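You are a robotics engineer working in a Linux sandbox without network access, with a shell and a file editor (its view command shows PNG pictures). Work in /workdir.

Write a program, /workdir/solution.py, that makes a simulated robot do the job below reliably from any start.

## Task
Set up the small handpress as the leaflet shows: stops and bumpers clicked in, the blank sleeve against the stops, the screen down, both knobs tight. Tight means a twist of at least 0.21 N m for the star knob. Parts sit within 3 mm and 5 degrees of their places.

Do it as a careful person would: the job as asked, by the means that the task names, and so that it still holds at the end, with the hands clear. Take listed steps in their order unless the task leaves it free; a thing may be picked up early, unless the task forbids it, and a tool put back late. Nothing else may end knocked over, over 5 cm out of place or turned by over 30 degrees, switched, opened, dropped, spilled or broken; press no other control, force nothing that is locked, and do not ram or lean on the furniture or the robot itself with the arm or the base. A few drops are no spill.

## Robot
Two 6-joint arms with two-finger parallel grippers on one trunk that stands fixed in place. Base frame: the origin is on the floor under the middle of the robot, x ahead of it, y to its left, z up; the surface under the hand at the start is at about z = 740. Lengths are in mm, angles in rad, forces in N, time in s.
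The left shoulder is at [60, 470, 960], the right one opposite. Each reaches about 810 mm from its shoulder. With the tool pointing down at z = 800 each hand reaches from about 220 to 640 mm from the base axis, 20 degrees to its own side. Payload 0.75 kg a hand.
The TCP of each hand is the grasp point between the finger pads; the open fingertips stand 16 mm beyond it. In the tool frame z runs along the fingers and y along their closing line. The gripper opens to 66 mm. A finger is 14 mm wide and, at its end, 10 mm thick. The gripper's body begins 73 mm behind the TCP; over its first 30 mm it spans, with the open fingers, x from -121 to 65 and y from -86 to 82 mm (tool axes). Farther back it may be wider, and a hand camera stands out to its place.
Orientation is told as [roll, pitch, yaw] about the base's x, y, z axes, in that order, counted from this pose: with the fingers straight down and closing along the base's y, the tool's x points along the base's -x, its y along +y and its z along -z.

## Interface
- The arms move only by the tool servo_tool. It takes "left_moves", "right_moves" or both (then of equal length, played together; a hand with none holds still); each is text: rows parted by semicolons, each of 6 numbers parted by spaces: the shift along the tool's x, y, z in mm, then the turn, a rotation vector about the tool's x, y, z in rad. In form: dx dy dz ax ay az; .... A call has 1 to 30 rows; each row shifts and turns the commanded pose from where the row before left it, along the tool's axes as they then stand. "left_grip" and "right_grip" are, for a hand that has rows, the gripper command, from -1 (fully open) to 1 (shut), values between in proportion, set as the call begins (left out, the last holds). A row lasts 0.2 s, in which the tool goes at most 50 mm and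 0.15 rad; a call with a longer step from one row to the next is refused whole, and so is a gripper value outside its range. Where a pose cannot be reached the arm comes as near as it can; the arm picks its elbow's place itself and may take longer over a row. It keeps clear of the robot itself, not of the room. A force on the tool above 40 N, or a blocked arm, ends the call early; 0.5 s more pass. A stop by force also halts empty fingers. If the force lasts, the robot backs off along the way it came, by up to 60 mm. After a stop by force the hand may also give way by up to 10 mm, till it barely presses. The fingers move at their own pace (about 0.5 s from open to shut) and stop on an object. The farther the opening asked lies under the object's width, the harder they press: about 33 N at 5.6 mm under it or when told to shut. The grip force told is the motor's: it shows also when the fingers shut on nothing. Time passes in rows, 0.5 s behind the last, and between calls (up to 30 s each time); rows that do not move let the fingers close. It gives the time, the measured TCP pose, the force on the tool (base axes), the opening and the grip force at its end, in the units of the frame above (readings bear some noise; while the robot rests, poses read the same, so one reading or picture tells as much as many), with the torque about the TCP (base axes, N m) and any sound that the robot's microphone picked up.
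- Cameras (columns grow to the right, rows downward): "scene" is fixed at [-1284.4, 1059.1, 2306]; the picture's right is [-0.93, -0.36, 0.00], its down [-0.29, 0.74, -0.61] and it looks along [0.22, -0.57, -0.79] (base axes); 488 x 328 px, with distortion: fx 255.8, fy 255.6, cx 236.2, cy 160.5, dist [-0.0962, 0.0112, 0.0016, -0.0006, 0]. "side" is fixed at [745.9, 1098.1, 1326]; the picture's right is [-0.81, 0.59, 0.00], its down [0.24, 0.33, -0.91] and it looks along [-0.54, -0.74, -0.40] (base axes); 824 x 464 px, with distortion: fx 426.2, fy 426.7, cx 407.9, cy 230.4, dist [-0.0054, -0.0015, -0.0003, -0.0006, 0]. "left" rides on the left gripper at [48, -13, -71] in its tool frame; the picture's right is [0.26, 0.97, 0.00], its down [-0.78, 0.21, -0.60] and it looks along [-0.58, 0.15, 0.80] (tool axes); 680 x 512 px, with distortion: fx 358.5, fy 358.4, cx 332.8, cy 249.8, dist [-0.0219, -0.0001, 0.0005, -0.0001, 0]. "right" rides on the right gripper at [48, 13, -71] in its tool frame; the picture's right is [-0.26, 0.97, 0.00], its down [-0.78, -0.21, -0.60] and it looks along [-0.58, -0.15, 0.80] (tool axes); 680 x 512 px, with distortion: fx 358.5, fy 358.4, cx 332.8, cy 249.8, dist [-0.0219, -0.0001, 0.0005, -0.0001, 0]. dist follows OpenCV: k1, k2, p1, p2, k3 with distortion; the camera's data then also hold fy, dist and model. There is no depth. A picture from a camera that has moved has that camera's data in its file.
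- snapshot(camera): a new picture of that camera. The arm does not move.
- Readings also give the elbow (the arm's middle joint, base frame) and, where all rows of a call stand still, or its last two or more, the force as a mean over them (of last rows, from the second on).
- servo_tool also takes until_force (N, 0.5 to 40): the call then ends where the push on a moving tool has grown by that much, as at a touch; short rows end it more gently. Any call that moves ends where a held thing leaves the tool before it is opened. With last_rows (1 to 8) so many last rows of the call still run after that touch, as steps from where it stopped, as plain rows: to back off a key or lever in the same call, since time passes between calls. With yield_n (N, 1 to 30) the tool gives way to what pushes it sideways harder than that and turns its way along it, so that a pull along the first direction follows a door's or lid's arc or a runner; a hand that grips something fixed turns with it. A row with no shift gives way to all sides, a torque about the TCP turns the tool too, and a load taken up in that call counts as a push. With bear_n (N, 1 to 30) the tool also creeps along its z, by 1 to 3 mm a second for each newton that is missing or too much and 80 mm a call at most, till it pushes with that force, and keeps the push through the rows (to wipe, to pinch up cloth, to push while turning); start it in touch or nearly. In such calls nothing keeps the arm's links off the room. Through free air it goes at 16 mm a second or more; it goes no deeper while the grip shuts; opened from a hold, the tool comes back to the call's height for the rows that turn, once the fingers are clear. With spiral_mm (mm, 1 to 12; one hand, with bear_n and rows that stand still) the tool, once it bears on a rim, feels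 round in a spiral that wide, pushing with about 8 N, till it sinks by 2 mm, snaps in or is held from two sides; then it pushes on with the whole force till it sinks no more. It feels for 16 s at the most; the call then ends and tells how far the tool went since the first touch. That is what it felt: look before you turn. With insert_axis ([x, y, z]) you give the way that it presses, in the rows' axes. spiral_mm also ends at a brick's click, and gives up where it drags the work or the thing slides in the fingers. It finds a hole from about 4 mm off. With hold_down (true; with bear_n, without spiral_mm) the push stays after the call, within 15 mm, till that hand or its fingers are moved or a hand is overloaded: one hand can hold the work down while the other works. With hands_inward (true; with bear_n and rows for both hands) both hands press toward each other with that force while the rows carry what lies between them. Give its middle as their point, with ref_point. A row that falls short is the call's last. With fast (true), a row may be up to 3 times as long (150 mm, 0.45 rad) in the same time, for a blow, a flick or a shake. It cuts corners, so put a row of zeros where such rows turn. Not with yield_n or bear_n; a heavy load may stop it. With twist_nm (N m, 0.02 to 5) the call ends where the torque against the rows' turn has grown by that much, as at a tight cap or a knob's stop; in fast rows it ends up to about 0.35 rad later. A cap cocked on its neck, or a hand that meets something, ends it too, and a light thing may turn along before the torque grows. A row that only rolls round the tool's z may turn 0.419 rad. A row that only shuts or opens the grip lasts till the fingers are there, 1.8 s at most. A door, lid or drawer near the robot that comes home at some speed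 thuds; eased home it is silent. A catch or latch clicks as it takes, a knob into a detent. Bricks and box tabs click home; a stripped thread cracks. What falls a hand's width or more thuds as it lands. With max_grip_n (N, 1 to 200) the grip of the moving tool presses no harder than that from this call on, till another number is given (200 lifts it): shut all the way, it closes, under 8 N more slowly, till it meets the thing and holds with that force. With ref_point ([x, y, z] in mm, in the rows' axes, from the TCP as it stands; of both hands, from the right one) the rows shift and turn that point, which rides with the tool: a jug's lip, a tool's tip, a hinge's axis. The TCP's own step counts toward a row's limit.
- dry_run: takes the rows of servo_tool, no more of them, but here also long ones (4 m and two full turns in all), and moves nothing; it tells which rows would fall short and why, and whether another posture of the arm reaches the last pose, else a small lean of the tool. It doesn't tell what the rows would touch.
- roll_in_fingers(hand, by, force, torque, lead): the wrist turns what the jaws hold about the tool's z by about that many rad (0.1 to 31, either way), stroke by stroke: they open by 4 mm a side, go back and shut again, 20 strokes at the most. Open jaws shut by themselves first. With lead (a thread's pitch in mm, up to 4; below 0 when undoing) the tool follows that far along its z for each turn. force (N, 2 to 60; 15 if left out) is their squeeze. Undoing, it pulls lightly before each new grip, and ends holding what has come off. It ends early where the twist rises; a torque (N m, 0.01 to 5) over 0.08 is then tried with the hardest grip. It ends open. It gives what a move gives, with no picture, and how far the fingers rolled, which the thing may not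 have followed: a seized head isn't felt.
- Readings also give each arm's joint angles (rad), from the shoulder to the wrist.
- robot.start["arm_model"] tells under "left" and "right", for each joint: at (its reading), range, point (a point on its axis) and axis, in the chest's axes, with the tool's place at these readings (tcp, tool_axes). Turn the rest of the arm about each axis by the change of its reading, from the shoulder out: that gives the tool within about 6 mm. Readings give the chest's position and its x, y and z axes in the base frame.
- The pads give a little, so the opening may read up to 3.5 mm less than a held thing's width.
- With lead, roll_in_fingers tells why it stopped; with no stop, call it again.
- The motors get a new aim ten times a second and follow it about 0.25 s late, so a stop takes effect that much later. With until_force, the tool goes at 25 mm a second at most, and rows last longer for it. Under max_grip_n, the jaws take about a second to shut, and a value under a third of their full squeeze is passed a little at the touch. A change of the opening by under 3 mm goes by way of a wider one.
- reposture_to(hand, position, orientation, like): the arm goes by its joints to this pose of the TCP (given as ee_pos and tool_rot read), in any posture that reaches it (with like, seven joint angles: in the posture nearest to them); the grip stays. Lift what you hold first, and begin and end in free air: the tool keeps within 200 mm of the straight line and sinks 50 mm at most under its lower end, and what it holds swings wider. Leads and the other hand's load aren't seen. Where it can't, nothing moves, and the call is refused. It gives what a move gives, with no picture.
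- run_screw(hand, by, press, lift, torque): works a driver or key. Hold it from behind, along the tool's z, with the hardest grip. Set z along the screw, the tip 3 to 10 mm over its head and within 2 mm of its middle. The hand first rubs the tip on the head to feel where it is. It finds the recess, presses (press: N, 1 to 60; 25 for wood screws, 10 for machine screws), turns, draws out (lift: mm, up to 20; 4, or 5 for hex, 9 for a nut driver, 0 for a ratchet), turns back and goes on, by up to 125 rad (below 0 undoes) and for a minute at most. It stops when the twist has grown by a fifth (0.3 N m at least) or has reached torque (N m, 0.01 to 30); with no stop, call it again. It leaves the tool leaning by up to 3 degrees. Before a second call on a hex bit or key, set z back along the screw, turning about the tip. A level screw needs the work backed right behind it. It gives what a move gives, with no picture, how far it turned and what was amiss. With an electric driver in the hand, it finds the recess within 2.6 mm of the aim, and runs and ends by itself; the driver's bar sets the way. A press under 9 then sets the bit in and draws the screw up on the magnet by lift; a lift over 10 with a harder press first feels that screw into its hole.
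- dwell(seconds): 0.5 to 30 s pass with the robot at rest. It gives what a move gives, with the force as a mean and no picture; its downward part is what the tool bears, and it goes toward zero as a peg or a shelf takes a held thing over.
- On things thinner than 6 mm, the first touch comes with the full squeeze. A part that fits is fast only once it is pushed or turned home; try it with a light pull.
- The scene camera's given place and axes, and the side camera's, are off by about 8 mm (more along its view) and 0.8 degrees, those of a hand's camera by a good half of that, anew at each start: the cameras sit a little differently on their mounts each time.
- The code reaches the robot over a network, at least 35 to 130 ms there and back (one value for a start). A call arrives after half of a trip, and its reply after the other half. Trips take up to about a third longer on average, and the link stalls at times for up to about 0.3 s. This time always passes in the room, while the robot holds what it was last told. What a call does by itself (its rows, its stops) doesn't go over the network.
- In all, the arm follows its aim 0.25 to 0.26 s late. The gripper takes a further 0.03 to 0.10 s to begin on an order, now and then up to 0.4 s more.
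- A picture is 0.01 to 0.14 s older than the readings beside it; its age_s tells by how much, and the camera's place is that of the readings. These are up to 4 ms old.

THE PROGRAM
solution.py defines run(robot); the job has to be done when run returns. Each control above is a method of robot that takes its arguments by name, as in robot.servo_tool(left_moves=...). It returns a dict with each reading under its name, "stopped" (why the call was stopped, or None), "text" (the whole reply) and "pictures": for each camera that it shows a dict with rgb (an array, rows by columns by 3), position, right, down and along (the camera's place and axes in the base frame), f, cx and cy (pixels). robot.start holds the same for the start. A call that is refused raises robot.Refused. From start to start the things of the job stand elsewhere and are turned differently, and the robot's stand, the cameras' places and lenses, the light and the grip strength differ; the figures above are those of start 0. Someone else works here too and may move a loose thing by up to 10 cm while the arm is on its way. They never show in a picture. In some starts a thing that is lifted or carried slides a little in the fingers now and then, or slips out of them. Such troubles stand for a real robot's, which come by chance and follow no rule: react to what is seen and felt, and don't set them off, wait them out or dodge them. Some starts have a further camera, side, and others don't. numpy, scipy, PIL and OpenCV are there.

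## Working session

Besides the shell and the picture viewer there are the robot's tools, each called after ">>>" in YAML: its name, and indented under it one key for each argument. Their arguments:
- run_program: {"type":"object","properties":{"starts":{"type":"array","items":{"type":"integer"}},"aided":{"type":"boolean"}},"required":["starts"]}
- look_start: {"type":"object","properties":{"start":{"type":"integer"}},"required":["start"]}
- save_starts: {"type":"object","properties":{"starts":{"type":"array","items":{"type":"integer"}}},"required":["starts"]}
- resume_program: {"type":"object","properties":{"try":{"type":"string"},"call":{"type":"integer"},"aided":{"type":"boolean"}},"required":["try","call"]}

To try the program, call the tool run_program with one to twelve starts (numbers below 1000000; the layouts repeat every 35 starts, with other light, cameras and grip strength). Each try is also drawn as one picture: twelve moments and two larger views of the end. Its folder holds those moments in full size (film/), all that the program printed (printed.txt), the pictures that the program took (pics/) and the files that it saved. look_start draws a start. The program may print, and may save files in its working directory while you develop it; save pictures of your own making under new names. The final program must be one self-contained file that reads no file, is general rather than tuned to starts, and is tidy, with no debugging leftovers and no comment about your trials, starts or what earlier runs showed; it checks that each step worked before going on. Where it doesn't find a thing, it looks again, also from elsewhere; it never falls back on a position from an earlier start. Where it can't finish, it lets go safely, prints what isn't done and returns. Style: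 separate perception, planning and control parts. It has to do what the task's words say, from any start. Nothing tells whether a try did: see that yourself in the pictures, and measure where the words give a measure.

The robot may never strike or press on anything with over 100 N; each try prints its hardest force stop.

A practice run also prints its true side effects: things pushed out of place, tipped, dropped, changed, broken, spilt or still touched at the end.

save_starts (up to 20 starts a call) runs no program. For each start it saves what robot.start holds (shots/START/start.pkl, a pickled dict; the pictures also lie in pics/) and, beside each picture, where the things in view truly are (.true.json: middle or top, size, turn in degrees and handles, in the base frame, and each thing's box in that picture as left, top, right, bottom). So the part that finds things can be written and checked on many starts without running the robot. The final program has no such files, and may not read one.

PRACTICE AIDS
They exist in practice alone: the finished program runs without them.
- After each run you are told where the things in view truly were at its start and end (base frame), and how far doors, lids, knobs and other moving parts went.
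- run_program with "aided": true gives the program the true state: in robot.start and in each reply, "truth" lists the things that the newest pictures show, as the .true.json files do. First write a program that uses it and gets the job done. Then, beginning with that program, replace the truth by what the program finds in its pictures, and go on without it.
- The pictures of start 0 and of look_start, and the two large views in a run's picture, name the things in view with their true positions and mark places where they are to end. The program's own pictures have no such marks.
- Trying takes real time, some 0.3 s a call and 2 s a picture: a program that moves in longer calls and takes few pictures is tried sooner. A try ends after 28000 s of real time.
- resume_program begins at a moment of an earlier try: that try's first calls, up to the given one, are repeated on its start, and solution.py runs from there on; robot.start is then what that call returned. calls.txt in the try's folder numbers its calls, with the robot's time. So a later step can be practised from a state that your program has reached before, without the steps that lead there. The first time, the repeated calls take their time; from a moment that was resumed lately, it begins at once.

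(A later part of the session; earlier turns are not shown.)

>>> run_program:
  starts: [107,87]

```text
start 107: the program ran to its end; ended at 903 s after 535 calls; force stops 2, the hardest at 49 N; side effects: none; picture: runs/057_start107/film.png
truly, at the start (base frame, mm): press bed middle [522.0, 100.0, 761.0], turned -90.0 degrees; glass platen middle [511.0, 334.0, 762.0], turned -85.0 degrees; blank sleeve middle [503.0, -318.0, 759.0], turned -2.0 degrees; sleeve screen middle [500.0, 472.0, 768.0], turned -85.0 degrees; clamp jaw middle [477.0, -184.0, 752.0], turned -7.0 degrees; clamp jaw middle [697.0, -180.0, 748.0], turned 43.0 degrees; small squeegee middle [631.0, -210.0, 787.0], turned -92.0 degrees; register stop middle [323.0, -57.0, 746.0], turned -64.0 degrees; register stop middle [438.0, -60.0, 746.0], turned -44.0 degrees; register stop middle [462.0, -133.0, 754.0], turned -4.0 degrees; screen bumper middle [511.0, -59.0, 747.0], turned -116.0 degrees; screen bumper middle [627.0, -124.0, 755.0], turned 116.0 degrees; star knob middle [423.0, -173.0, 759.0], turned -92.0 degrees; star knob middle [343.0, -210.0, 759.0], turned -47.0 degrees; fittings board middle [506.0, -221.0, 754.0], turned -92.0 degrees
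truly, at the end (base frame, mm): press bed middle [484.0, 101.0, 761.0], turned -89.0 degrees; glass platen middle [478.0, 233.0, 762.0], turned -89.0 degrees; blank sleeve middle [486.0, 49.0, 775.0], turned 0.0 degrees; sleeve screen middle [500.0, 472.0, 768.0], turned -85.0 degrees; clamp jaw middle [477.0, -184.0, 752.0], turned -7.0 degrees; clamp jaw middle [697.0, -180.0, 748.0], turned 43.0 degrees; small squeegee middle [631.0, -210.0, 787.0], turned -92.0 degrees; register stop middle [323.0, -57.0, 746.0], turned -64.0 degrees; screen bumper middle [627.0, -124.0, 755.0], turned 116.0 degrees; star knob middle [423.0, -173.0, 759.0], turned -92.0 degrees; star knob middle [343.0, -210.0, 759.0], turned -47.0 degrees; screen board middle [503.0, 430.0, 749.0], turned -85.0 degrees; fittings board middle [506.0, -221.0, 754.0], turned -92.0 degrees; green t-shirt middle [548.0, 738.0, 766.0]
truly, parts that move: screen hinge turns from 0 (shut) to 65 (open) degrees: -0 at the start, -0 to -0 on the way, -0 at the end

start 87: the program ran to its end; ended at 1059 s after 579 calls; force stops 0; side effects: none; picture: runs/057_start87/film.png
truly, at the start (base frame, mm): press bed middle [472.0, -100.0, 761.0], turned -90.0 degrees; glass platen middle [480.0, 135.0, 762.0], turned -79.0 degrees; blank sleeve middle [462.0, -507.0, 759.0], turned 0.0 degrees; sleeve screen middle [455.0, 272.0, 768.0], turned -79.0 degrees; clamp jaw middle [482.0, -583.0, 744.0], turned -146.0 degrees; clamp jaw middle [682.0, -366.0, 744.0], turned 127.0 degrees; small squeegee middle [587.0, -395.0, 787.0], turned -90.0 degrees; register stop middle [317.0, -256.0, 746.0], turned 150.0 degrees; register stop middle [382.0, -305.0, 760.0], turned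 -90.0 degrees; register stop middle [432.0, -305.0, 760.0], turned -90.0 degrees; screen bumper middle [482.0, -305.0, 761.0], turned -90.0 degrees; screen bumper middle [507.0, -258.0, 747.0], turned -64.0 degrees; star knob middle [415.0, -377.0, 759.0], turned -117.0 degrees; star knob middle [377.0, -433.0, 759.0], turned -90.0 degrees; screen board middle [462.0, 231.0, 749.0], turned -79.0 degrees; screen hinge middle [614.0, -75.0, 775.0], turned to -0.0 degrees (shut 0.0, open 65.0)
truly, at the end (base frame, mm): press bed middle [432.0, -99.0, 761.0], turned -89.0 degrees; glass platen middle [438.0, 70.0, 744.0], turned -80.0 degrees; blank sleeve middle [431.0, -338.0, 758.0], turned 1.0 degrees; sleeve screen middle [438.0, 22.0, 793.0], turned -87.0 degrees; clamp jaw middle [482.0, -583.0, 744.0], turned -146.0 degrees; clamp jaw middle [682.0, -366.0, 744.0], turned 127.0 degrees; small squeegee middle [587.0, -395.0, 787.0], turned -90.0 degrees; register stop middle [382.0, -304.0, 760.0], turned -90.0 degrees; register stop middle [432.0, -304.0, 760.0], turned -90.0 degrees; star knob middle [415.0, -378.0, 759.0], turned -117.0 degrees; star knob middle [377.0, -433.0, 759.0], turned -90.0 degrees; green t-shirt middle [498.0, 537.0, 766.0]; fittings board middle [462.0, -410.0, 754.0], turned -90.0 degrees; screen board middle [463.0, 233.0, 749.0], turned -79.0 degrees
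truly, parts that move: screen hinge turns from 0 (shut) to 65 (open) degrees: -0 at the start, -0 to -0 on the way, -0 at the end
```

```bash
cd /workdir; for d in runs/057_*; do echo "== $d"; grep -h "^cal\|TEST\|SETBACK\|carry failed\|^tray\|slid\|push\|missed\|search \(sleeve\|platen\|screen\)" $d/log.txt | sed 's/SETBACK Failure(//' | cut -c1-105; awk '$1<40' $d/trace.txt | grep -c "lag *-[0-9][0-9][0-9]\?\.[0-9]"; done
```

```text
== runs/057_start107
cal 483 0.20 [519.77  96.05 767.92] -0.6751773871523409
cal 722 0.20 [519.65  96.09 768.01] -0.6609256641659564
  search screen 0.87 [502. 468. 755.] t0 y4
  search platen 0.75 [512. 330. 755.] t0 y4 0.18 [435. 324. 756.] t0 y4
  search sleeve 0.81 [ 496. -322.  756.] t0 y178 0.30 [ 455. -321.  756.] t0 y178
TEST sleeve FETCHED 112 t 218 next (20, -152)
carry failed Failure('the left arm cannot rise from a pose')
  search sleeve 0.75 [420.   5. 781.] t3 y-179 0.41 [470. 120. 760.] t0 y-179
TEST sleeve FETCHED 143 t 266 next (10, -124)
TEST sleeve FETCHED 171 t 305 next (0, -60)
  search sleeve 0.81 [481.  45. 772.] t3 y179 0.30 [470. 121. 761.] t0 y179
TEST sleeve FETCHED 203 t 357 next (-10, -250)
carry failed Failure('the left arm cannot rise from a pose')
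  search sleeve 0.82 [480.  46. 772.] t3 y179 0.37 [470. 124. 764.] t1 y-179
TEST sleeve FETCHED 233 t 404 next None
TEST platen FETCHED 254 t 430 next (0, 158)
  search platen 0.88 [480. 255. 738.] t0 y-179 0.30 [431. 255. 738.] t0 y-179
'the left arm was stopped in row 4 (left hand): the force on the tool passed its limit at 49 N (the readi
TEST platen FETCHED 310 t 512 next (0, 117)
  search platen 0.30 [432. 236. 768.] t0 y-179 0.10 [374. 236. 770.] t0 y91
  search platen 0.19 [480. 207. 785.] t0 y-179 0.14 [564. 224. 795.] t0 y177
'the platen is not to be found') 361
  search platen 0.24 [431. 236. 768.] t0 y-179 0.10 [374. 236. 770.] t0 y91
  search platen 0.30 [479. 236. 768.] t0 y-179 0.09 [563. 230. 737.] t0 y160
'the platen is not to be found') 410
  search platen 0.31 [432. 236. 768.] t0 y-179 0.10 [477. 212. 769.] t0 y165
  search platen 0.17 [474. 209. 784.] t0 y-179 0.13 [614. 653. 738.] t0 y95
'the platen is not to be found') 459
  search platen 0.28 [432. 236. 768.] t0 y-179 0.10 [373. 236. 770.] t0 y91
  search platen 0.31 [478. 236. 767.] t4 y-179 0.18 [430. 230. 766.] t0 y4
'the platen is not to be found') 508
TEST platen GAVEUP 508 t 842 next (0, 55)
'no hand can get at the seat of the screen') 512
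'no hand can get at the seat of the screen') 518
'no hand can get at the seat of the screen') 525
'no hand can get at the seat of the screen') 532
TEST screen GAVEUP 532 t 897 next (0, 215)
0
== runs/057_start87
cal 663 0.20 [ 470.84 -105.18  768.1 ] -0.8299513847890277
cal 913 0.22 [ 471.09 -105.22  767.83] -0.8207470702184706
  search screen 0.85 [459. 267. 756.] t0 y10
  search platen 0.78 [483. 130. 756.] t0 y10 0.23 [440. 123. 756.] t0 y10
  search sleeve 0.72 [ 455. -512.  758.] t0 y179 0.46 [461. -78. 762.] t3 y179
TEST sleeve FETCHED 67 t 129 next (20, -152)
  search sleeve 0.83 [ 451. -250.  749.] t5 y-178 0.66 [420. -81. 761.] t1 y-179
   slid [160.   0.   0.] [160.59   0.14   1.26]
TEST sleeve FETCHED 108 t 200 next (10, -124)
  search sleeve 0.79 [ 441. -259.  743.] t6 y-178 0.64 [420. -81. 762.] t0 y-180
TEST sleeve FETCHED 138 t 246 next (0, -60)
  search sleeve 0.81 [ 432. -161.  778.] t13 y178 0.50 [418. -82. 764.] t0 y-180
TEST sleeve FETCHED 168 t 293 next (-10, -250)
  search sleeve 0.72 [ 426. -342.  756.] t4 y180 0.42 [ 375. -262.  739.] t0 y179
TEST sleeve FETCHED 201 t 348 next None
TEST platen FETCHED 222 t 375 next (0, 158)
  search platen 0.75 [426.  55. 743.] t5 y-179 0.20 [382.  53. 744.] t0 y-179
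  missed 0.0 257.0697028742707
'the fingers missed the platen') 257
  search platen 0.88 [439.  63. 737.] t0 y10 0.12 [381.  54. 737.] t0 y10
  missed 0.0 256.821966011208
'the fingers missed the platen') 288
  missed 0.1 256.82827499413247
'the fingers missed the platen') 313
  missed 0.0 256.82995453280773
'the fingers missed the platen') 338
TEST platen GAVEUP 338 t 570 next (0, 117)
TEST screen FETCHED 353 t 590 next (0, 215)
TEST screen FETCHED 377 t 625 next (0, 110)
  search screen 0.25 [431.  14. 752.] t0 y-174
  search screen 0.28 [438.  18. 771.] t0 y3
'the screen is not to be found') 428
  search screen 0.25 [431.  14. 753.] t0 y-174
  search screen 0.26 [428.  16. 758.] t0 y-177
'the screen is not to be found') 477
  search screen 0.26 [431.  14. 753.] t0 y-174
  search screen 0.25 [429.  18. 766.] t0 y-177 0.18 [ 410. -137.  810.] t0 y-175
'the screen is not to be found') 526
  search screen 0.25 [431.  14. 753.] t0 y-174
  search screen 0.26 [427.  15. 758.] t0 y-177
'the screen is not to be found') 575
TEST screen GAVEUP 575 t 1024 next None
0
```

```bash
cd /workdir; ls; wc -l src/*
```

```text
build.sh
cal
crop.py
ed.py
exp
final.py
jl.sh
lg.sh
mont.py
o001_find_jaw.jpg
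ov.py
pall.sh
pics
runs
sb.sh
scenes
shots
solution.py
src
src_ctx10
src_ctx11
src_ctx12
src_ctx8
src_ctx9
start0
tr.sh
v
    32 src/00_head.py
   159 src/10_geometry.py
   114 src/20_shapes.py
    35 src/21_hand.py
   184 src/22_parts.py
   196 src/30_view.py
   174 src/31_calib.py
   166 src/33_find.py
   200 src/35_scene.py
   594 src/40_planning.py
   238 src/50_control.py
   195 src/52_moves.py
   125 src/53_scout.py
   207 src/54_hands.py
   362 src/56_fitting.py
   210 src/60_job.py
  3191 total
```

```bash
cd /workdir; cat src/40_planning.py
```

```text
# ----------------------------------------------------------------------------
# Planning: room for the hands
# ----------------------------------------------------------------------------

def skin(solid, step):
    """Points along the lines between the corners of a solid."""
    points = np.concatenate([np.linspace(a, b, int(np.linalg.norm(b - a) / step) + 2)
                             for a, b in itertools.combinations(solid.corners, 2)])
    points = points[solid.distance(points) > -0.1]
    kept = list(solid.corners)
    for point in points:
        if np.linalg.norm(kept - point, axis=1).min() > 0.7 * step:
            kept.append(point)
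    return np.array(kept)


WAIST, SHOULDER = np.eye(6)[:2]
TIP_SKIN = skin(FINGER_END, 6)
FINGER_SKIN = np.concatenate([TIP_SKIN, skin(FINGER[1], 12), skin(FINGER[2], 22)])
BODY_SKIN = np.concatenate([skin(solid, step) for solid, step in zip(BODY, (20, 20, 15, 45))])


def finger_points(opening, points=FINGER_SKIN):
    """Points on both fingers, in the tool's frame."""
    return np.concatenate([(points + Y * opening / 2) * [1, side, 1] for side in (1, -1)])


def body_points(arm):
    return BODY_SKIN * [1, -arm.side, 1]


def hand_points(arm, opening):
    return np.r_[body_points(arm), finger_points(opening)]


def hand_gap(A, B):
    """How far two open hands stay from each other, with the wide berth that the robot gives them."""
    points = np.r_[BODY_SKIN[::3], finger_points(FULL_OPENING)[::6],
                   list(itertools.product((-121, -30, 65), (-86, 0, 86), (-73, -103)))]
    return cKDTree(carry(A, points)).query(carry(B, points))[0].min()


def carry_each(poses, points):
    """Points carried by each of several poses."""
    poses = poses.astype(np.float32)
    return (poses[:, :3, :3] @ points.T.astype(np.float32) + poses[:, :3, 3:]).swapaxes(1, 2)


class Ground:
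    """A map of the heights of all that stands on the table, in cells of a millimetre."""

    CORNER, SIZE = np.array([120, -800]), (780, 1600)
    MARGINS = (0, 1, 2, 4, 7, 12)

    def __init__(self, things, table):
        self.table, heights = table, np.full(self.SIZE, table, np.float32)
        for thing in things:
            for solid in thing.shape.solids:
                corners = carry(thing.pose, solid.corners)[:, :2] - self.CORNER
                low = np.clip(np.floor(corners.min(0)).astype(int), 0, self.SIZE)
                high = np.clip(np.ceil(corners.max(0)).astype(int) + 1, 0, self.SIZE)
                window = heights[low[0]:high[0], low[1]:high[1]]
                normals = solid.normals @ thing.pose[:3, :3].T
                cells = np.moveaxis(np.indices(window.shape), 0, -1) + low + self.CORNER
                left = solid.limits + normals @ thing.place - cells @ normals[:, :2].T
                up = normals[:, 2] > -1e-6
                top = (left[..., up] / np.maximum(normals[up, 2], 1e-6)).min(-1)
                bottom = (left[..., ~up] / normals[~up, 2]).max(-1)
                window[...] = np.where(top >= bottom, np.maximum(window, top), window)
        self.maps = [cv2.dilate(heights, np.ones((2 * m + 1, 2 * m + 1), np.uint8)).ravel() for m in self.MARGINS]

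    def cells(self, points):
        row, column = ((points[..., k] + (0.5 - int(self.CORNER[k]))).astype(np.int32) for k in (0, 1))
        return row * self.SIZE[1] + column

    def heights(self, points, margin=0):
        return self.maps[self.MARGINS.index(margin)].take(self.cells(points), mode="clip")

    def headrooms(self, points, margins):
        """How high sets of points stay over everything within each of some margins around them."""
        cells, z = self.cells(points), np.ascontiguousarray(points[..., 2])
        return [(z - self.maps[self.MARGINS.index(m)].take(cells, mode="clip")).min(-1) for m in margins]

    def headroom(self, points, margin=0):
        return self.headrooms(points, [margin])[0]


def heading_to(arm, spot):
    return np.arctan2(*(spot - arm.chain.shoulder)[1::-1])


def strain(arm, tools):
    """How awkward poses are for an arm; infinite where it cannot reach them or rise from them."""
    q, allowed = arm.reach(tools)
    allowed = allowed & arm.reach(pose(20 * Z) @ tools)[1]
    hand = carry_each(tools, np.concatenate([solid.corners for solid in BODY]) * [1, -arm.side, 1])
    room = (hand[..., 0] - TRUNK - 14 * (np.abs(hand[..., 1]) > 380)).min(-1)
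    allowed &= (arm.side * hand[..., 1]).max(-1) < arm.span
    cost = sum(5.0 * (np.abs(q - bad).max(-1) < 0.2) for bad in arm.shunned) + 2 / np.maximum(room, 2)
    q = np.moveaxis(q, -1, 0)
    cost += (0.2 / (q[2] - 0.45)) ** 2 + (0.25 / q[4]) ** 2 + (q[3] / 2.2) ** 4 + (q[5] / 2.8) ** 4
    return np.where(allowed & (room > 0), cost, np.inf)


def within_span(arm, q):
    """Joint angles like q, but turned inward at the waist as far as the hand's room to the side asks."""
    while (arm.side * carry(arm.eye.tool(q), hand_points(arm, FULL_OPENING))[:, 1]).max() > arm.span:
        q = q + 0.02 * WAIST
    return q


def body_crowding(arm, tools, ground):
    """How tight poses are for a hand's body; infinite where it would touch something."""
    room = ground.headroom(carry_each(tools, body_points(arm)), 4)
    return np.where(room > 2, 4 / np.maximum(room, 2), np.inf)


def finger_crowding(tools, points, openings, ground):
    """How high fingers at several poses and openings stay over the ground, and over what is near them."""
    spread = (tools[:, :3, 1] * openings[:, None] / 2).astype(np.float32)[:, None]
    return np.minimum(*(ground.headrooms(carry_each(tools, points * [1, side, 1]) + side * spread, (0, 1, 2, 4, 7))
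                        for side in (1, -1)))


# ----------------------------------------------------------------------------
# Planning: grasps
# ----------------------------------------------------------------------------

PAD = np.array([FINGERTIP + (x, 0, -up) for up in np.arange(0, 24, 0.5) for x in np.linspace(-7, 7, 15)])
UPRIGHT, OVER = pose(), pose(R=rot(X * np.pi))
GRAZES = (1.0, 2.2)     # how much higher than planned a thing may be taken: as a rule, and where there is no other way


class Grasp:
    """A pose of the tool in a thing's frame, with the width between the pads there."""

    def __init__(self, spot, heading, tilt, width, tip, cost=0.0, side=UPRIGHT, rough=False, endwise=False):
        """The pads close on a spot, across the heading; their tips reach down to z = tip.

        All this is told in the frame side, whose z points to where the hand comes from.
        A rough grasp does not lie flat on the thing's faces, and only serves to bring it to a stage.
        An endwise one leaves room for the other hand to take the thing by its other end.
        """
        axes = tool_axes(heading, tilt)
        pad = PAD @ axes.T
        lift = tip - pad[:, 2].min()
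        touch = pad[pad[:, 2] + lift < max(2 * spot[2] - tip, tip + 3)].mean(0)
        self.tool, self.up = side @ pose(np.r_[spot[:2] - touch[:2], lift], axes), side[:3, 2]
        self.width, self.tilt, self.below, self.rough, self.endwise = width, tilt, side is OVER, rough, endwise
        self.cost = cost + 0.6 * tilt ** 2
        self.slack = max(3.3, 1.1 * (spot[2] - tip))    # how far the thing may slide out before the grasp is rough

    def on_twin(self, T):
        """This grasp on a twin of the thing, whose pose in the thing's frame is T."""
        grasp = copy.copy(self)
        grasp.tool, grasp.up = T @ self.tool, T[:3, :3] @ self.up
        return grasp

    def as_held(self, T):
        """This grasp as it has come out, with the thing at T in the tool's frame; small errors are passed over."""
        held, error = copy.copy(self), T @ self.tool
        if np.linalg.norm(carry(error, FINGERTIP) - FINGERTIP) > 4 or np.linalg.norm(rotvec(error)) > 0.07:
            held.tool = inverse(T)
        held.cost, held.rough = 0.0, self.rough or self.has_slid(T)
        return held

    def has_slid(self, T):
        """Is little of the thing left between the pads, with it at T in the tool's frame?"""
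        return (carry(inverse(T), FINGERTIP) - carry(self.tool, FINGERTIP)) @ self.up > self.slack


@functools.cache
def grasps_for(kind):
    """The ways to hold a thing; those that its symmetry adds are left out."""
    tilts, slight = np.arange(-35, 61, 5) * DEG, np.arange(-20, 41, 10) * DEG
    half, quarter = np.pi, np.pi / 2
    if kind is PLATEN:
        return [Grasp((0, 0, 5), 0, tilt, 50, 2) for tilt in tilts]
    if kind is SLEEVE:
        return [Grasp((x, 0, 1), 0, tilt, 44, tip, cost + abs(x) / 15) for x in (0, -50, 50, -95, 95)
                for tilt in (slight if x else tilts) for tip, cost in ((-2 - abs(tilt), 0), (0, 6))]
    if kind in (STOP, BUMPER):
        head, stem = (22, 7.8) if kind is STOP else (20, 9.6)
        return ([Grasp((0, 0, 1.5), 0, tilt, head, tip, cost)
                 for tilt in tilts for tip, cost in ((-1.5, 0), (0.5, 0.7))]
                + [Grasp((0, 0, 5.5), 0, tilt, stem, 3, side=OVER) for tilt in slight])
    if kind is SCREEN:
        return [Grasp((0, y, 12), heading, tilt, 22, 4) for y in (-69, 69) for heading in (0, half) for tilt in tilts]
    if kind is JAW:
        return ([Grasp((x, 0, 4.8), heading, tilt, 42, 1.8, abs(x - 3) / 15)
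                 for x in (-6, 3, 11) for heading in (0, half) for tilt in tilts]
                + [Grasp((3.1, 0, 4.8), heading, tilt, 36.3, tip, cost)
                   for heading in (quarter, -quarter) for tilt in tilts for tip, cost in ((1.8, 0.3), (3.3, 3))]
                + [Grasp((3.1, 0, 4.5), heading + askew, tilt, (width + 12 * abs(np.sin(askew))) / np.cos(askew), 1.5,
                         2 + 10 * abs(askew), rough=True)
                   for heading, width in ((0, 42), (half, 42), (quarter, 36.3), (-quarter, 36.3))
                   for askew in np.array([-24, -12, 12, 24]) * DEG for tilt in tilts[1::2]]
                + [Grasp((3, 0, -3.5), heading, tilt, 42, -6.5, side=OVER) for heading in (0, half) for tilt in slight])
    if kind is KNOB:
        return ([Grasp((0, 0, 17), 0, tilt, 31.5, 11) for tilt in tilts]
                + [Grasp((0, 0, -4), 0, tilt, 15, -7, side=OVER) for tilt in slight])
    if kind is TRAY:
        return ([Grasp((28, y, 6), heading, tilt, 20, 2.5, abs(y) / 100)
                 for y in (-35, 0, 30, 55) for heading in (quarter, -quarter) for tilt in tilts[::2]]
                + [Grasp((x, 104, 8), heading, tilt, 16, 3, 2)
                   for x in (-110, -50, 10, 70) for heading in (0, half) for tilt in tilts[::2]])
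    return ([Grasp((x, 0, 62), 0, tilt, 18, 52, abs(x) / 40) for x in (-25, 0, 25) for tilt in tilts]
            + [Grasp((-29, 0, 58), 0, tilt, 18, 49, 1, endwise=True) for tilt in np.array([55, 60, 65]) * DEG])


def pinches_for(thing):
    """Rough grasps on a thing as it lies, from all sides on which the pads meet it about opposite each other."""
    side, grasps = pose(R=thing.pose[:3, :3].T), []
    corners = np.concatenate([solid.corners for solid in thing.shape.solids]) @ side[:3, :3]
    for heading in np.arange(36) * 10 * DEG:
        closing = rot(Z * heading) @ Y
        across = corners @ closing
        a, b = corners[across > across.max() - 0.7].mean(0), corners[across < across.min() + 0.7].mean(0)
        askew, tip = np.linalg.norm(np.cross(a - b, closing)), min(a[2], b[2]) - 3
        if askew < min(0.5 * np.ptp(across), 10) and tip > corners[:, 2].min():
            grasps += [Grasp((a + b) / 2, heading, tilt * DEG, np.ptp(across), tip, askew / 2, side, rough=True)
                       for tilt in range(-30, 61, 10)]
    return grasps


class Hold:
    """An arm's grasp on a thing in a given pose, how wide the fingers open there, and how far it can turn."""

    def __init__(self, arm, grasp, T, opening, arc=0.0):
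        self.arm, self.grasp, self.pose, self.opening, self.arc = arm, grasp, T, opening, arc

    @property
    def tool(self):
        return self.pose @ self.grasp.tool


class Access:
    """What it costs each arm to take or leave a thing with each grasp, at the best of some poses."""

    SPARES = ((2.5, 2.5), (4, 1.3), (6.5, 0.6), (10, 0.2), (15, 0.0))   # room beside each pad, and its price
    NEARNESS = np.array([3.0, 1.0, 0.5, 0.15])      # the price of passing within 1, 2, 4 and 7 mm of something

    def __init__(self, arms, grasps, poses, ground, drop=0.0):
        """With drop, the thing may be let go that much above the poses."""
        self.arms, self.grasps, self.poses = arms, grasps, np.array(poses)
        tools = self.poses @ np.array([grasp.tool for grasp in grasps])[:, None]
        costs = np.full((len(arms), *tools.shape[:2]), np.inf)
        self.openings = np.zeros(tools.shape[:2])
        g, k = np.nonzero((np.abs(tools[..., 2, 1]) < 0.36) & (tools[..., 2, 2] < -0.3))
        strains = np.array([strain(arm, tools[g, k]) for arm in arms])
        usable = np.isfinite(strains).any(0)
        g, k, strains = g[usable], k[usable], strains[:, usable]
        tools, widths = tools[g, k], np.array([grasp.width for grasp in grasps])[g]
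        slopes, shut = np.abs(tools[:, 2, 1]), finger_crowding(tools, TIP_SKIN, widths, ground)
        fingers, rises, index = np.full(len(g), np.inf), np.zeros(len(g)), np.flatnonzero(shut[0] > 0.6 - drop)
        for spare, price in self.SPARES:
            opening = np.minimum(widths[index] + 2 * spare, FULL_OPENING)
            room = np.minimum(shut[:, index], finger_crowding(tools[index], FINGER_SKIN, opening, ground))
            rise = np.maximum(0.6 - room[0], 0.0)
            cost = price + self.NEARNESS @ (room[1:] + rise < 0) + 0.1 * rise + 2 * slopes[index]
            better = (rise <= drop) & (spare > 1 + 8 * slopes[index]) & (cost < fingers[index])
            chosen = index[better]
            fingers[chosen], rises[chosen] = cost[better], rise[better]
            self.openings[g[chosen], k[chosen]] = opening[better]
            index = index[rise <= drop]
        tools[:, 2, 3] += rises
        for a, arm in enumerate(arms):
            index = np.flatnonzero(np.isfinite(strains[a] + fingers))
            costs[a, g[index], k[index]] = strains[a, index] + fingers[index] + body_crowding(arm, tools[index], ground)
        self.table, self.costs, self.best = costs, costs.min(2), costs.argmin(2)
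        self.arcs = np.zeros(self.costs.shape)

    def for_turning(self, enough, least=0.6):
        """With poses that go round once: prefer wide clockwise arcs, and begin at their start."""
        count = len(self.poses)
        step, best = 2 * np.pi / count, np.full(self.costs.shape, np.inf)
        worst = self.table
        for length in range(1, int(enough / step) + 1):
            worst = np.maximum(worst, np.roll(self.table, length, 2))
            starts = 0.4 * worst + 0.8 * self.table + 2.5 * (enough - length * step)
            better = (starts.min(2) < best) & (length * step > least)
            best[better], self.best[better] = starts.min(2)[better], starts.argmin(2)[better]
< truncated lines 285-340 >
...es.min(1) + gets.min(1)).argmin()
    cost = gives[giver].min() + gets[giver].min() + 3
    if not np.isfinite(cost):
        return Leg(np.inf)
    return Leg(cost, takes.hold(giver, gives[giver].argmin()), leaves.hold(1 - giver, gets[giver].argmin()))


def stages_for(kind, bed, ground):
    """The free places on the press where a thing can be put down to be grasped anew, each with its twins."""
    quarter = np.pi / 2
    if kind is PLATEN:
        spots = [level(-15, 92, 0), level(-15, -34, 0), level(*SLOT, 12)]
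    elif kind is SLEEVE:
        spots = [level(*SLOT, 12)]
    elif kind in (STOP, BUMPER):
        spots = [level(x, y, STEM) for x, y in ((-105, -38), (-60, -38), (45, -45), (-150, -90), (-115, 98), (-55, 92))]
    elif kind is KNOB:
        spots = ([SCREEN_SEAT @ level(x, y, 20) for x, y in ((-149, 0), (-149, -60), (-149, 60), (-60, -69), (-60, 69))]
                 + [level(x, -90, 0) for x in (-150, 50)])
    elif kind is JAW:
        spots = [SCREEN_SEAT @ level(x, y, 20, yaw) @ pose((-14, 0, 0)) for x, y, yaw in (
            (-138, 0, 0), (-138, 38, 0), (-138, -38, 0), (-160, 0, 2 * quarter), (128, 0, 2 * quarter),
            *[(x, side * y, turn * side * quarter) for x in (-95, 20) for side in (1, -1)
              for y, turn in ((58, -1), (80, 1))])]
    else:
        spots = []
    return [kind.twins(bed @ spot) for spot in spots
            if ground.headroom(carry(bed @ spot, kind.shape.edges[:, 0]), 1) > -2.5]


def plan_leg(arms, thing, bed, seat, ground, detour):
    """The first leg of the best way for a thing to its seat, straight or by way of one or two stages."""
    kind, holders = thing.kind, [arm for arm in arms if arm.held is thing]
    grasps = grasps_for(kind) + [arm.style.as_held(arm.grasp) for arm in holders]
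    takes = InHand(arms, grasps, *holders) if holders else access_to_take(arms, grasps, kind.twins(thing.pose), ground)
    if not np.isfinite(takes.costs.min()):
        return Leg(np.inf)
    if kind is KNOB:
        leaves = Access(arms, grasps, kind.twins(bed @ seat, 48), ground).for_turning(1.1)
    else:
        leaves = Access(arms, grasps, kind.twins(bed @ seat), ground, kind.drop)
    leaves.costs[:, [grasp.rough for grasp in grasps]] = np.inf
    if not np.isfinite(leaves.costs.min()):
        raise Failure(f"no hand can get at the seat of the {kind.name}")
    best = cheapest_leg(grasps, takes, leaves, 1.5)
    if best.cost <= takes.costs.min() + 1.5 * leaves.costs.min() + detour + 1:
        return best
    stages = [Access(arms, grasps, stage, ground, 1.5) for stage in stages_for(kind, bed, ground)]
    last = [cheapest_leg(grasps, stage, leaves, 1.5).cost for stage in stages]
    for stage, onward in zip(stages, last):
        onward = min(onward, *(cheapest_leg(grasps, stage, other).cost + detour + cost
                               for other, cost in zip(stages, last)))
        leg = cheapest_leg(grasps, takes, stage)
        if leg.cost + detour + onward < best.cost:
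            best = Leg(leg.cost + detour + onward, leg.take, leg.leave, True)
    return best


def plan_meeting(giver, taker, kind, grasp):
    """A pose in the air for the thing that one hand gives, and its twin for the other hand's grasp."""
    gives, below = inverse(giver.grasp), giver.style.below
    along, free_end = rot(-X * taker.side * np.pi / 2), rot(-Y * np.sign(gives[0, 2]) * np.pi / 2 * (not below))
    poses = np.array([pose((x, y, 1000), rot(Z * swing) @ rot(X * rise) @ along @ rot(Z * roll) @ free_end)
                      for x, y in ((380, 0), (430, 0), (340, 0)) for swing in (0, 0.35, -0.35)
                      for rise in (0, 0.35, -0.35) for roll in np.arange(12) * np.pi / 6])
    twins = [twin for twin in kind.twins(np.eye(4)) if (twin @ grasp.tool)[:3, 2] @ gives[:3, 2] < 0
             and not (below and abs((twin @ grasp.tool)[:3, 1] @ gives[:3, 1]) > 0.3)]
    if not twins:
        raise Failure(f"the {kind.name} cannot be handed over")
    costs = np.array([strain(giver, poses @ gives) + strain(taker, poses @ twin @ grasp.tool)
                      + 3 * (1 + gives[:3, 2] @ (twin @ grasp.tool)[:3, 2]) for twin in twins])
    t, k = np.unravel_index(costs.argmin(), costs.shape)
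    if not np.isfinite(costs[t, k]):
        raise Failure("the hands cannot meet")
    return poses[k], twins[t]


def plan_set_aside(arm, bed, ground):
    """A pose of the tool at which the held thing is back where it came from, or else on a free spot of the bed."""
    tools = [] if arm.source is None else [arm.source @ inverse(arm.grasp), arm.source @ arm.style.tool]
    tools = np.array(tools + [pose(spot, tool_axes(heading_to(arm, spot), tilt * DEG))
                              for tilt in (15, 35) for spot in carry(bed, raised(SPARE_SPOTS, 20))])
    points = np.r_[carry(arm.grasp, arm.held.shape.edges[:, 0]), finger_points(min(arm.opening + 8, FULL_OPENING))]
    tools[:, 2, 3] += 0.5 - ground.headroom(carry_each(tools, points))
    costs = strain(arm, tools) + body_crowding(arm, tools, ground) + 3 * np.arange(len(tools))
    if not np.isfinite(costs.min()):
        raise Failure(f"there is no place to put the {arm.held.kind.name} down")
    return tools[costs.argmin()]


# ----------------------------------------------------------------------------
# Planning: making room, pressing and looking
# ----------------------------------------------------------------------------

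EASY_REACH, FULL_REACH = 665.0, 739.0   # how far from a shoulder a part is easy to fit, and can be fitted at all
HOOK_GAP = 6.0                          # between the fingers and the wall by which they are to pull the bed
LEEWAY = 41.0                           # how far the bed or the tray may end from where it stood


def free_way(board, way, ground, leeway=LEEWAY):
    """How far the bed or the tray may slide along a direction, over a ground without it and what it carries."""
    edges = board.shape.edges
    front = carry(board.pose, edges[edges[:, 3] @ board.pose[:3, :3].T @ way > 0.2, 0])
    lengths = np.arange(150.0)
    astray = np.linalg.norm((board.place - board.home + lengths[:, None] * way)[:, :2], axis=1)
    barred = (astray > leeway) & (np.gradient(astray) > 0) | (front[:, 0].min() + lengths * way[0] < TRUNK + 30)
    barred |= ground.headroom(raised(front[:, :2], ground.table + 3) + (lengths[:, None, None] + 9) * way) < 0
    return max(np.r_[barred, True].argmax() - 1, 0)


def plan_pull(arms, bed, ground):
    """How far to pull the bed toward the robot, where its studs or holes lie too far away."""
    spots = carry(bed.pose, raised(STUDS + STOP_HOLES + BUMPER_HOLES, 0))
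    spans = spots[:, None] - [arm.chain.shoulder for arm in arms]
    farthest = np.array([np.linalg.norm((spans - way * X)[..., :2], axis=2).min(1).max() for way in range(150)])
    wanted, needed = np.sum(farthest > EASY_REACH), np.sum(farthest > FULL_REACH)
    return max(min(wanted, free_way(bed, -X, ground)),
               min(needed and needed + 7, free_way(bed, -X, ground, 1.4 * LEEWAY)))


def grasp_cost(arms, kind, T, ground):
    grasps = grasps_for(kind)
    return (access_to_take(arms, grasps, kind.twins(T), ground).costs + [grasp.cost for grasp in grasps]).min()


def plan_tray_shift(arms, thing, tray, things, table):
    """A shift of the tray after which a thing on it or beside it can be grasped; None if the tray has no way to go.

    Where no short shift promises that, it is a longer one toward the robot, which lets down what leans on the tray,
    and after that a still longer one, for a thing that comes along.
    """
    ground, best = Ground([other for other in things if not tray.carries(other)], table), (np.inf, None)
    short = [(angle, 1, abs(angle) * DEG) for angle in (0, 25, -25, 50, -50, 90, -90)]
    for angle, share, price in (*short, (0, 1.55, 8), (25, 2.8, 60), (-25, 2.8, 60)):
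        way = rot(Z * angle * DEG) @ -X
        shift = way * free_way(tray, way, ground, share * LEEWAY)
        if np.linalg.norm(shift) > 10:
            riders = [other for other in things if tray.carries(other) or (other is thing and share > 2)]
            moved = {other: Thing(other.kind, shifted(other.pose, shift * (other in riders))) for other in things}
            cost = grasp_cost(arms, thing.kind, moved.pop(thing).pose, Ground(moved.values(), table))
            best = min(best, (price + (cost if share == 1 else min(cost, 40)), shift), key=lambda option: option[0])
    return best[1]


def plan_move_aside(arms, thing, bed, ground):
    """A leg that brings a thing, lying as it does, to a free spot of the bed where it is easier to grasp."""
    grasps, best = pinches_for(thing), Leg(np.inf)
    if not grasps:
        return best
    takes = access_to_take(arms, grasps, [thing.pose], ground)
    lie, outline = pose(R=thing.pose[:3, :3]), thing.shape.edges[:, 0]
    lie[2, 3] = -carry(lie, outline)[:, 2].min()
    for spot, yaw in itertools.product(SPARE_SPOTS, np.arange(8) * np.pi / 4):
        T = bed @ level(*spot, 0, yaw) @ lie
        leg = cheapest_leg(grasps, takes, Access(arms, grasps, [T], ground, 1.5))
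        if leg.cost < best.cost and ground.headroom(carry(T, outline), 4) > -2.5:
            leg.cost += grasp_cost(arms, thing.kind, T, ground)
            best = min(best, leg, key=lambda option: option.cost)
    return best


def free_shifts(arms, thing, ground, lengths):
    """The directions and lengths by which a thing can slide, each with the cost of grasping it after that."""
    outline = carry(thing.pose, thing.shape.edges[:, 0])
    for way, length in itertools.product(raised(circle(1, count=12), 0), lengths):
        stages = outline + np.linspace(0, length, 6)[1:, None, None] * way
        if ground.headroom(stages).min() > -2.5 and stages[-1, :, 0].mean() > WORKSPACE[0, 0] + 55:
            yield way, length, grasp_cost(arms, thing.kind, shifted(thing.pose, length * way), ground)


def plan_wipe(arms, thing, ground):
    """A shift after which a flat thing can be grasped; None if there is none."""
    options = [(cost + length / 25, length * way)
               for way, length, cost in free_shifts(arms, thing, ground, (12, 30, 60, 110, 160)) if np.isfinite(cost)]
    return min(options, key=lambda option: option[0])[1] if options else None


def plan_push(arms, thing, ground):
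    """An arm, a pose of its shut fingertips beside a thing, and a shift that takes it where it is easier to grasp."""
    outline, fingers, options = carry(thing.pose, thing.shape.edges[:, 0]), finger_points(0), []
    floor, middle = outline[:, 2].min(), outline.mean(0)
    for way, length, cost in free_shifts(arms, thing, ground, (25, 50, 90)):
        stages, merit = np.linspace(0, length, 6)[:, None, None] * way, min(cost, 15) + length / 25
        for arm in arms:
            tools = np.array([pose(middle, tool_axes(heading_to(arm, middle) + aside, tilt, roll)) @ pose(-FINGERTIP)
                              for aside in (0, 0.5, -0.5) for tilt in np.arange(0, 71, 10) * DEG for roll in (0, 1.57)])
            tools[:, 2, 3] += floor + 2.5 - carry_each(tools, fingers)[..., 2].min(1)
            points = carry_each(tools, fingers)
            ahead = np.where(points[..., 2] < outline[:, 2].max() + 2, points @ way, -np.inf).max(1)
            tools[:, :3, 3] += np.outer((outline @ way).min() - 3 - ahead, way)
            costs = merit + np.max([strain(arm, poses) + body_crowding(arm, poses, ground)
                                    + np.where(ground.headroom(carry_each(poses, fingers), 1) > 0.5, 0, np.inf)
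                                    for poses in (pose(stage[0]) @ tools for stage in stages)], 0)
            options.append((costs.min(), arm, tools[costs.argmin()], (length + 3) * way))
    cost, *push = min(options, key=lambda option: option[0], default=[np.inf])
    if not np.isfinite(cost):
        raise Failure(f"the {thing.kind.name} lies where no hand can get at it")
    return push


def fingertips_on(spot, axes):
    """The pose of the tool at which the lowest part of its shut fingers is on a spot."""
    points = finger_points(0, FINGER_END.corners) @ axes.T
    lowest = points[:, 2].min()
    return pose(spot - np.r_[points[points[:, 2] < lowest + 1, :2].mean(0), lowest], axes)


def cheapest_pose(options, ground, margin, depth=0.0):
    """The easiest of some options (arm, pose, cost) for shut fingers, which may seem to sink in by a depth."""
    best = np.inf, None, None
    for arm, T, cost in options:
        room = ground.headrooms(carry(T, finger_points(0)), (margin, 4))
        cost += strain(arm, T[None])[0] + body_crowding(arm, T[None], ground)[0] + (room[1] < -depth)
        if room[0] > -depth and cost < best[0]:
            best = cost, arm, T
    return best[1:]


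def plan_hook(arms, bed, ground):
    """An arm and a pose for its shut fingers in the bed's recess or notch, from which they can pull the bed nearer."""
    toward, options = -np.sign(bed[0, 0]), []
    for arm, (middle, half) in itertools.product(arms, ((RECESS, 126.5), (NOTCH, 20.0))):
        spot = carry(bed, (middle[0] + (half - 10 - HOOK_GAP) * toward, middle[1], -6))
        heading = heading_to(arm, spot)
        for tilt, across in itertools.product(np.arange(0, 45, 5) * DEG, (-np.pi / 2, np.pi / 2)):
            T = fingertips_on(spot, tool_axes(heading, tilt, heading + across))
            options.append((arm, shifted(T, (spot - carry(T, FINGERTIP)) * [1, 1, 0]), 3 * tilt ** 2))
    return cheapest_pose(options, ground, 1)


def plan_touch(arms, spot, ground):
    """An arm and a pose in which its shut fingertips rest on a spot, over a ground without the thing that is there."""
    options = [(arm, fingertips_on(spot, tool_axes(heading_to(arm, spot), tilt, roll)), 2 * tilt ** 2 + roll)
               for arm in arms for tilt in np.arange(0, 60, 5) * DEG for roll in (0, np.pi / 2)]
    arm, T = cheapest_pose(options, ground, 2, 1.5)
    if arm is None:
        raise Failure("no hand can press there")
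    return arm, T


def plan_view(arm, spot, distance, elevation, swing, ground, other):
    """A free pose of the tool from which its camera looks at a spot about as asked; None if there is none."""
    heading = heading_to(arm, spot) + swing
    changes = np.array(list(itertools.product((0, 30, 60, 100, 150, 220), (0, -0.2, 0.2, -0.4, -0.6), (0, -0.4, 0.4))))
    cameras = [pose(spot, tool_axes(heading + aside, 54 * DEG - elevation - higher) @ arm.eye.mount[:3, :3])
               @ pose(-(distance + farther) * Z) for farther, higher, aside in changes]
    tools = np.array(cameras) @ inverse(arm.eye.mount)
    costs = 0.3 * strain(arm, tools) + np.abs(changes) @ (0.01, 2, 1)
    costs[ground.headroom(carry_each(tools, hand_points(arm, FULL_OPENING)[::3]), 12) < 25] = np.inf
    for k in np.argsort(costs)[:np.isfinite(costs).sum()]:
        if min(hand_gap(tools[k], other), hand_gap(tools[k], shifted(other, -40 * Z))) > 25:
            return tools[k]
    return None
```

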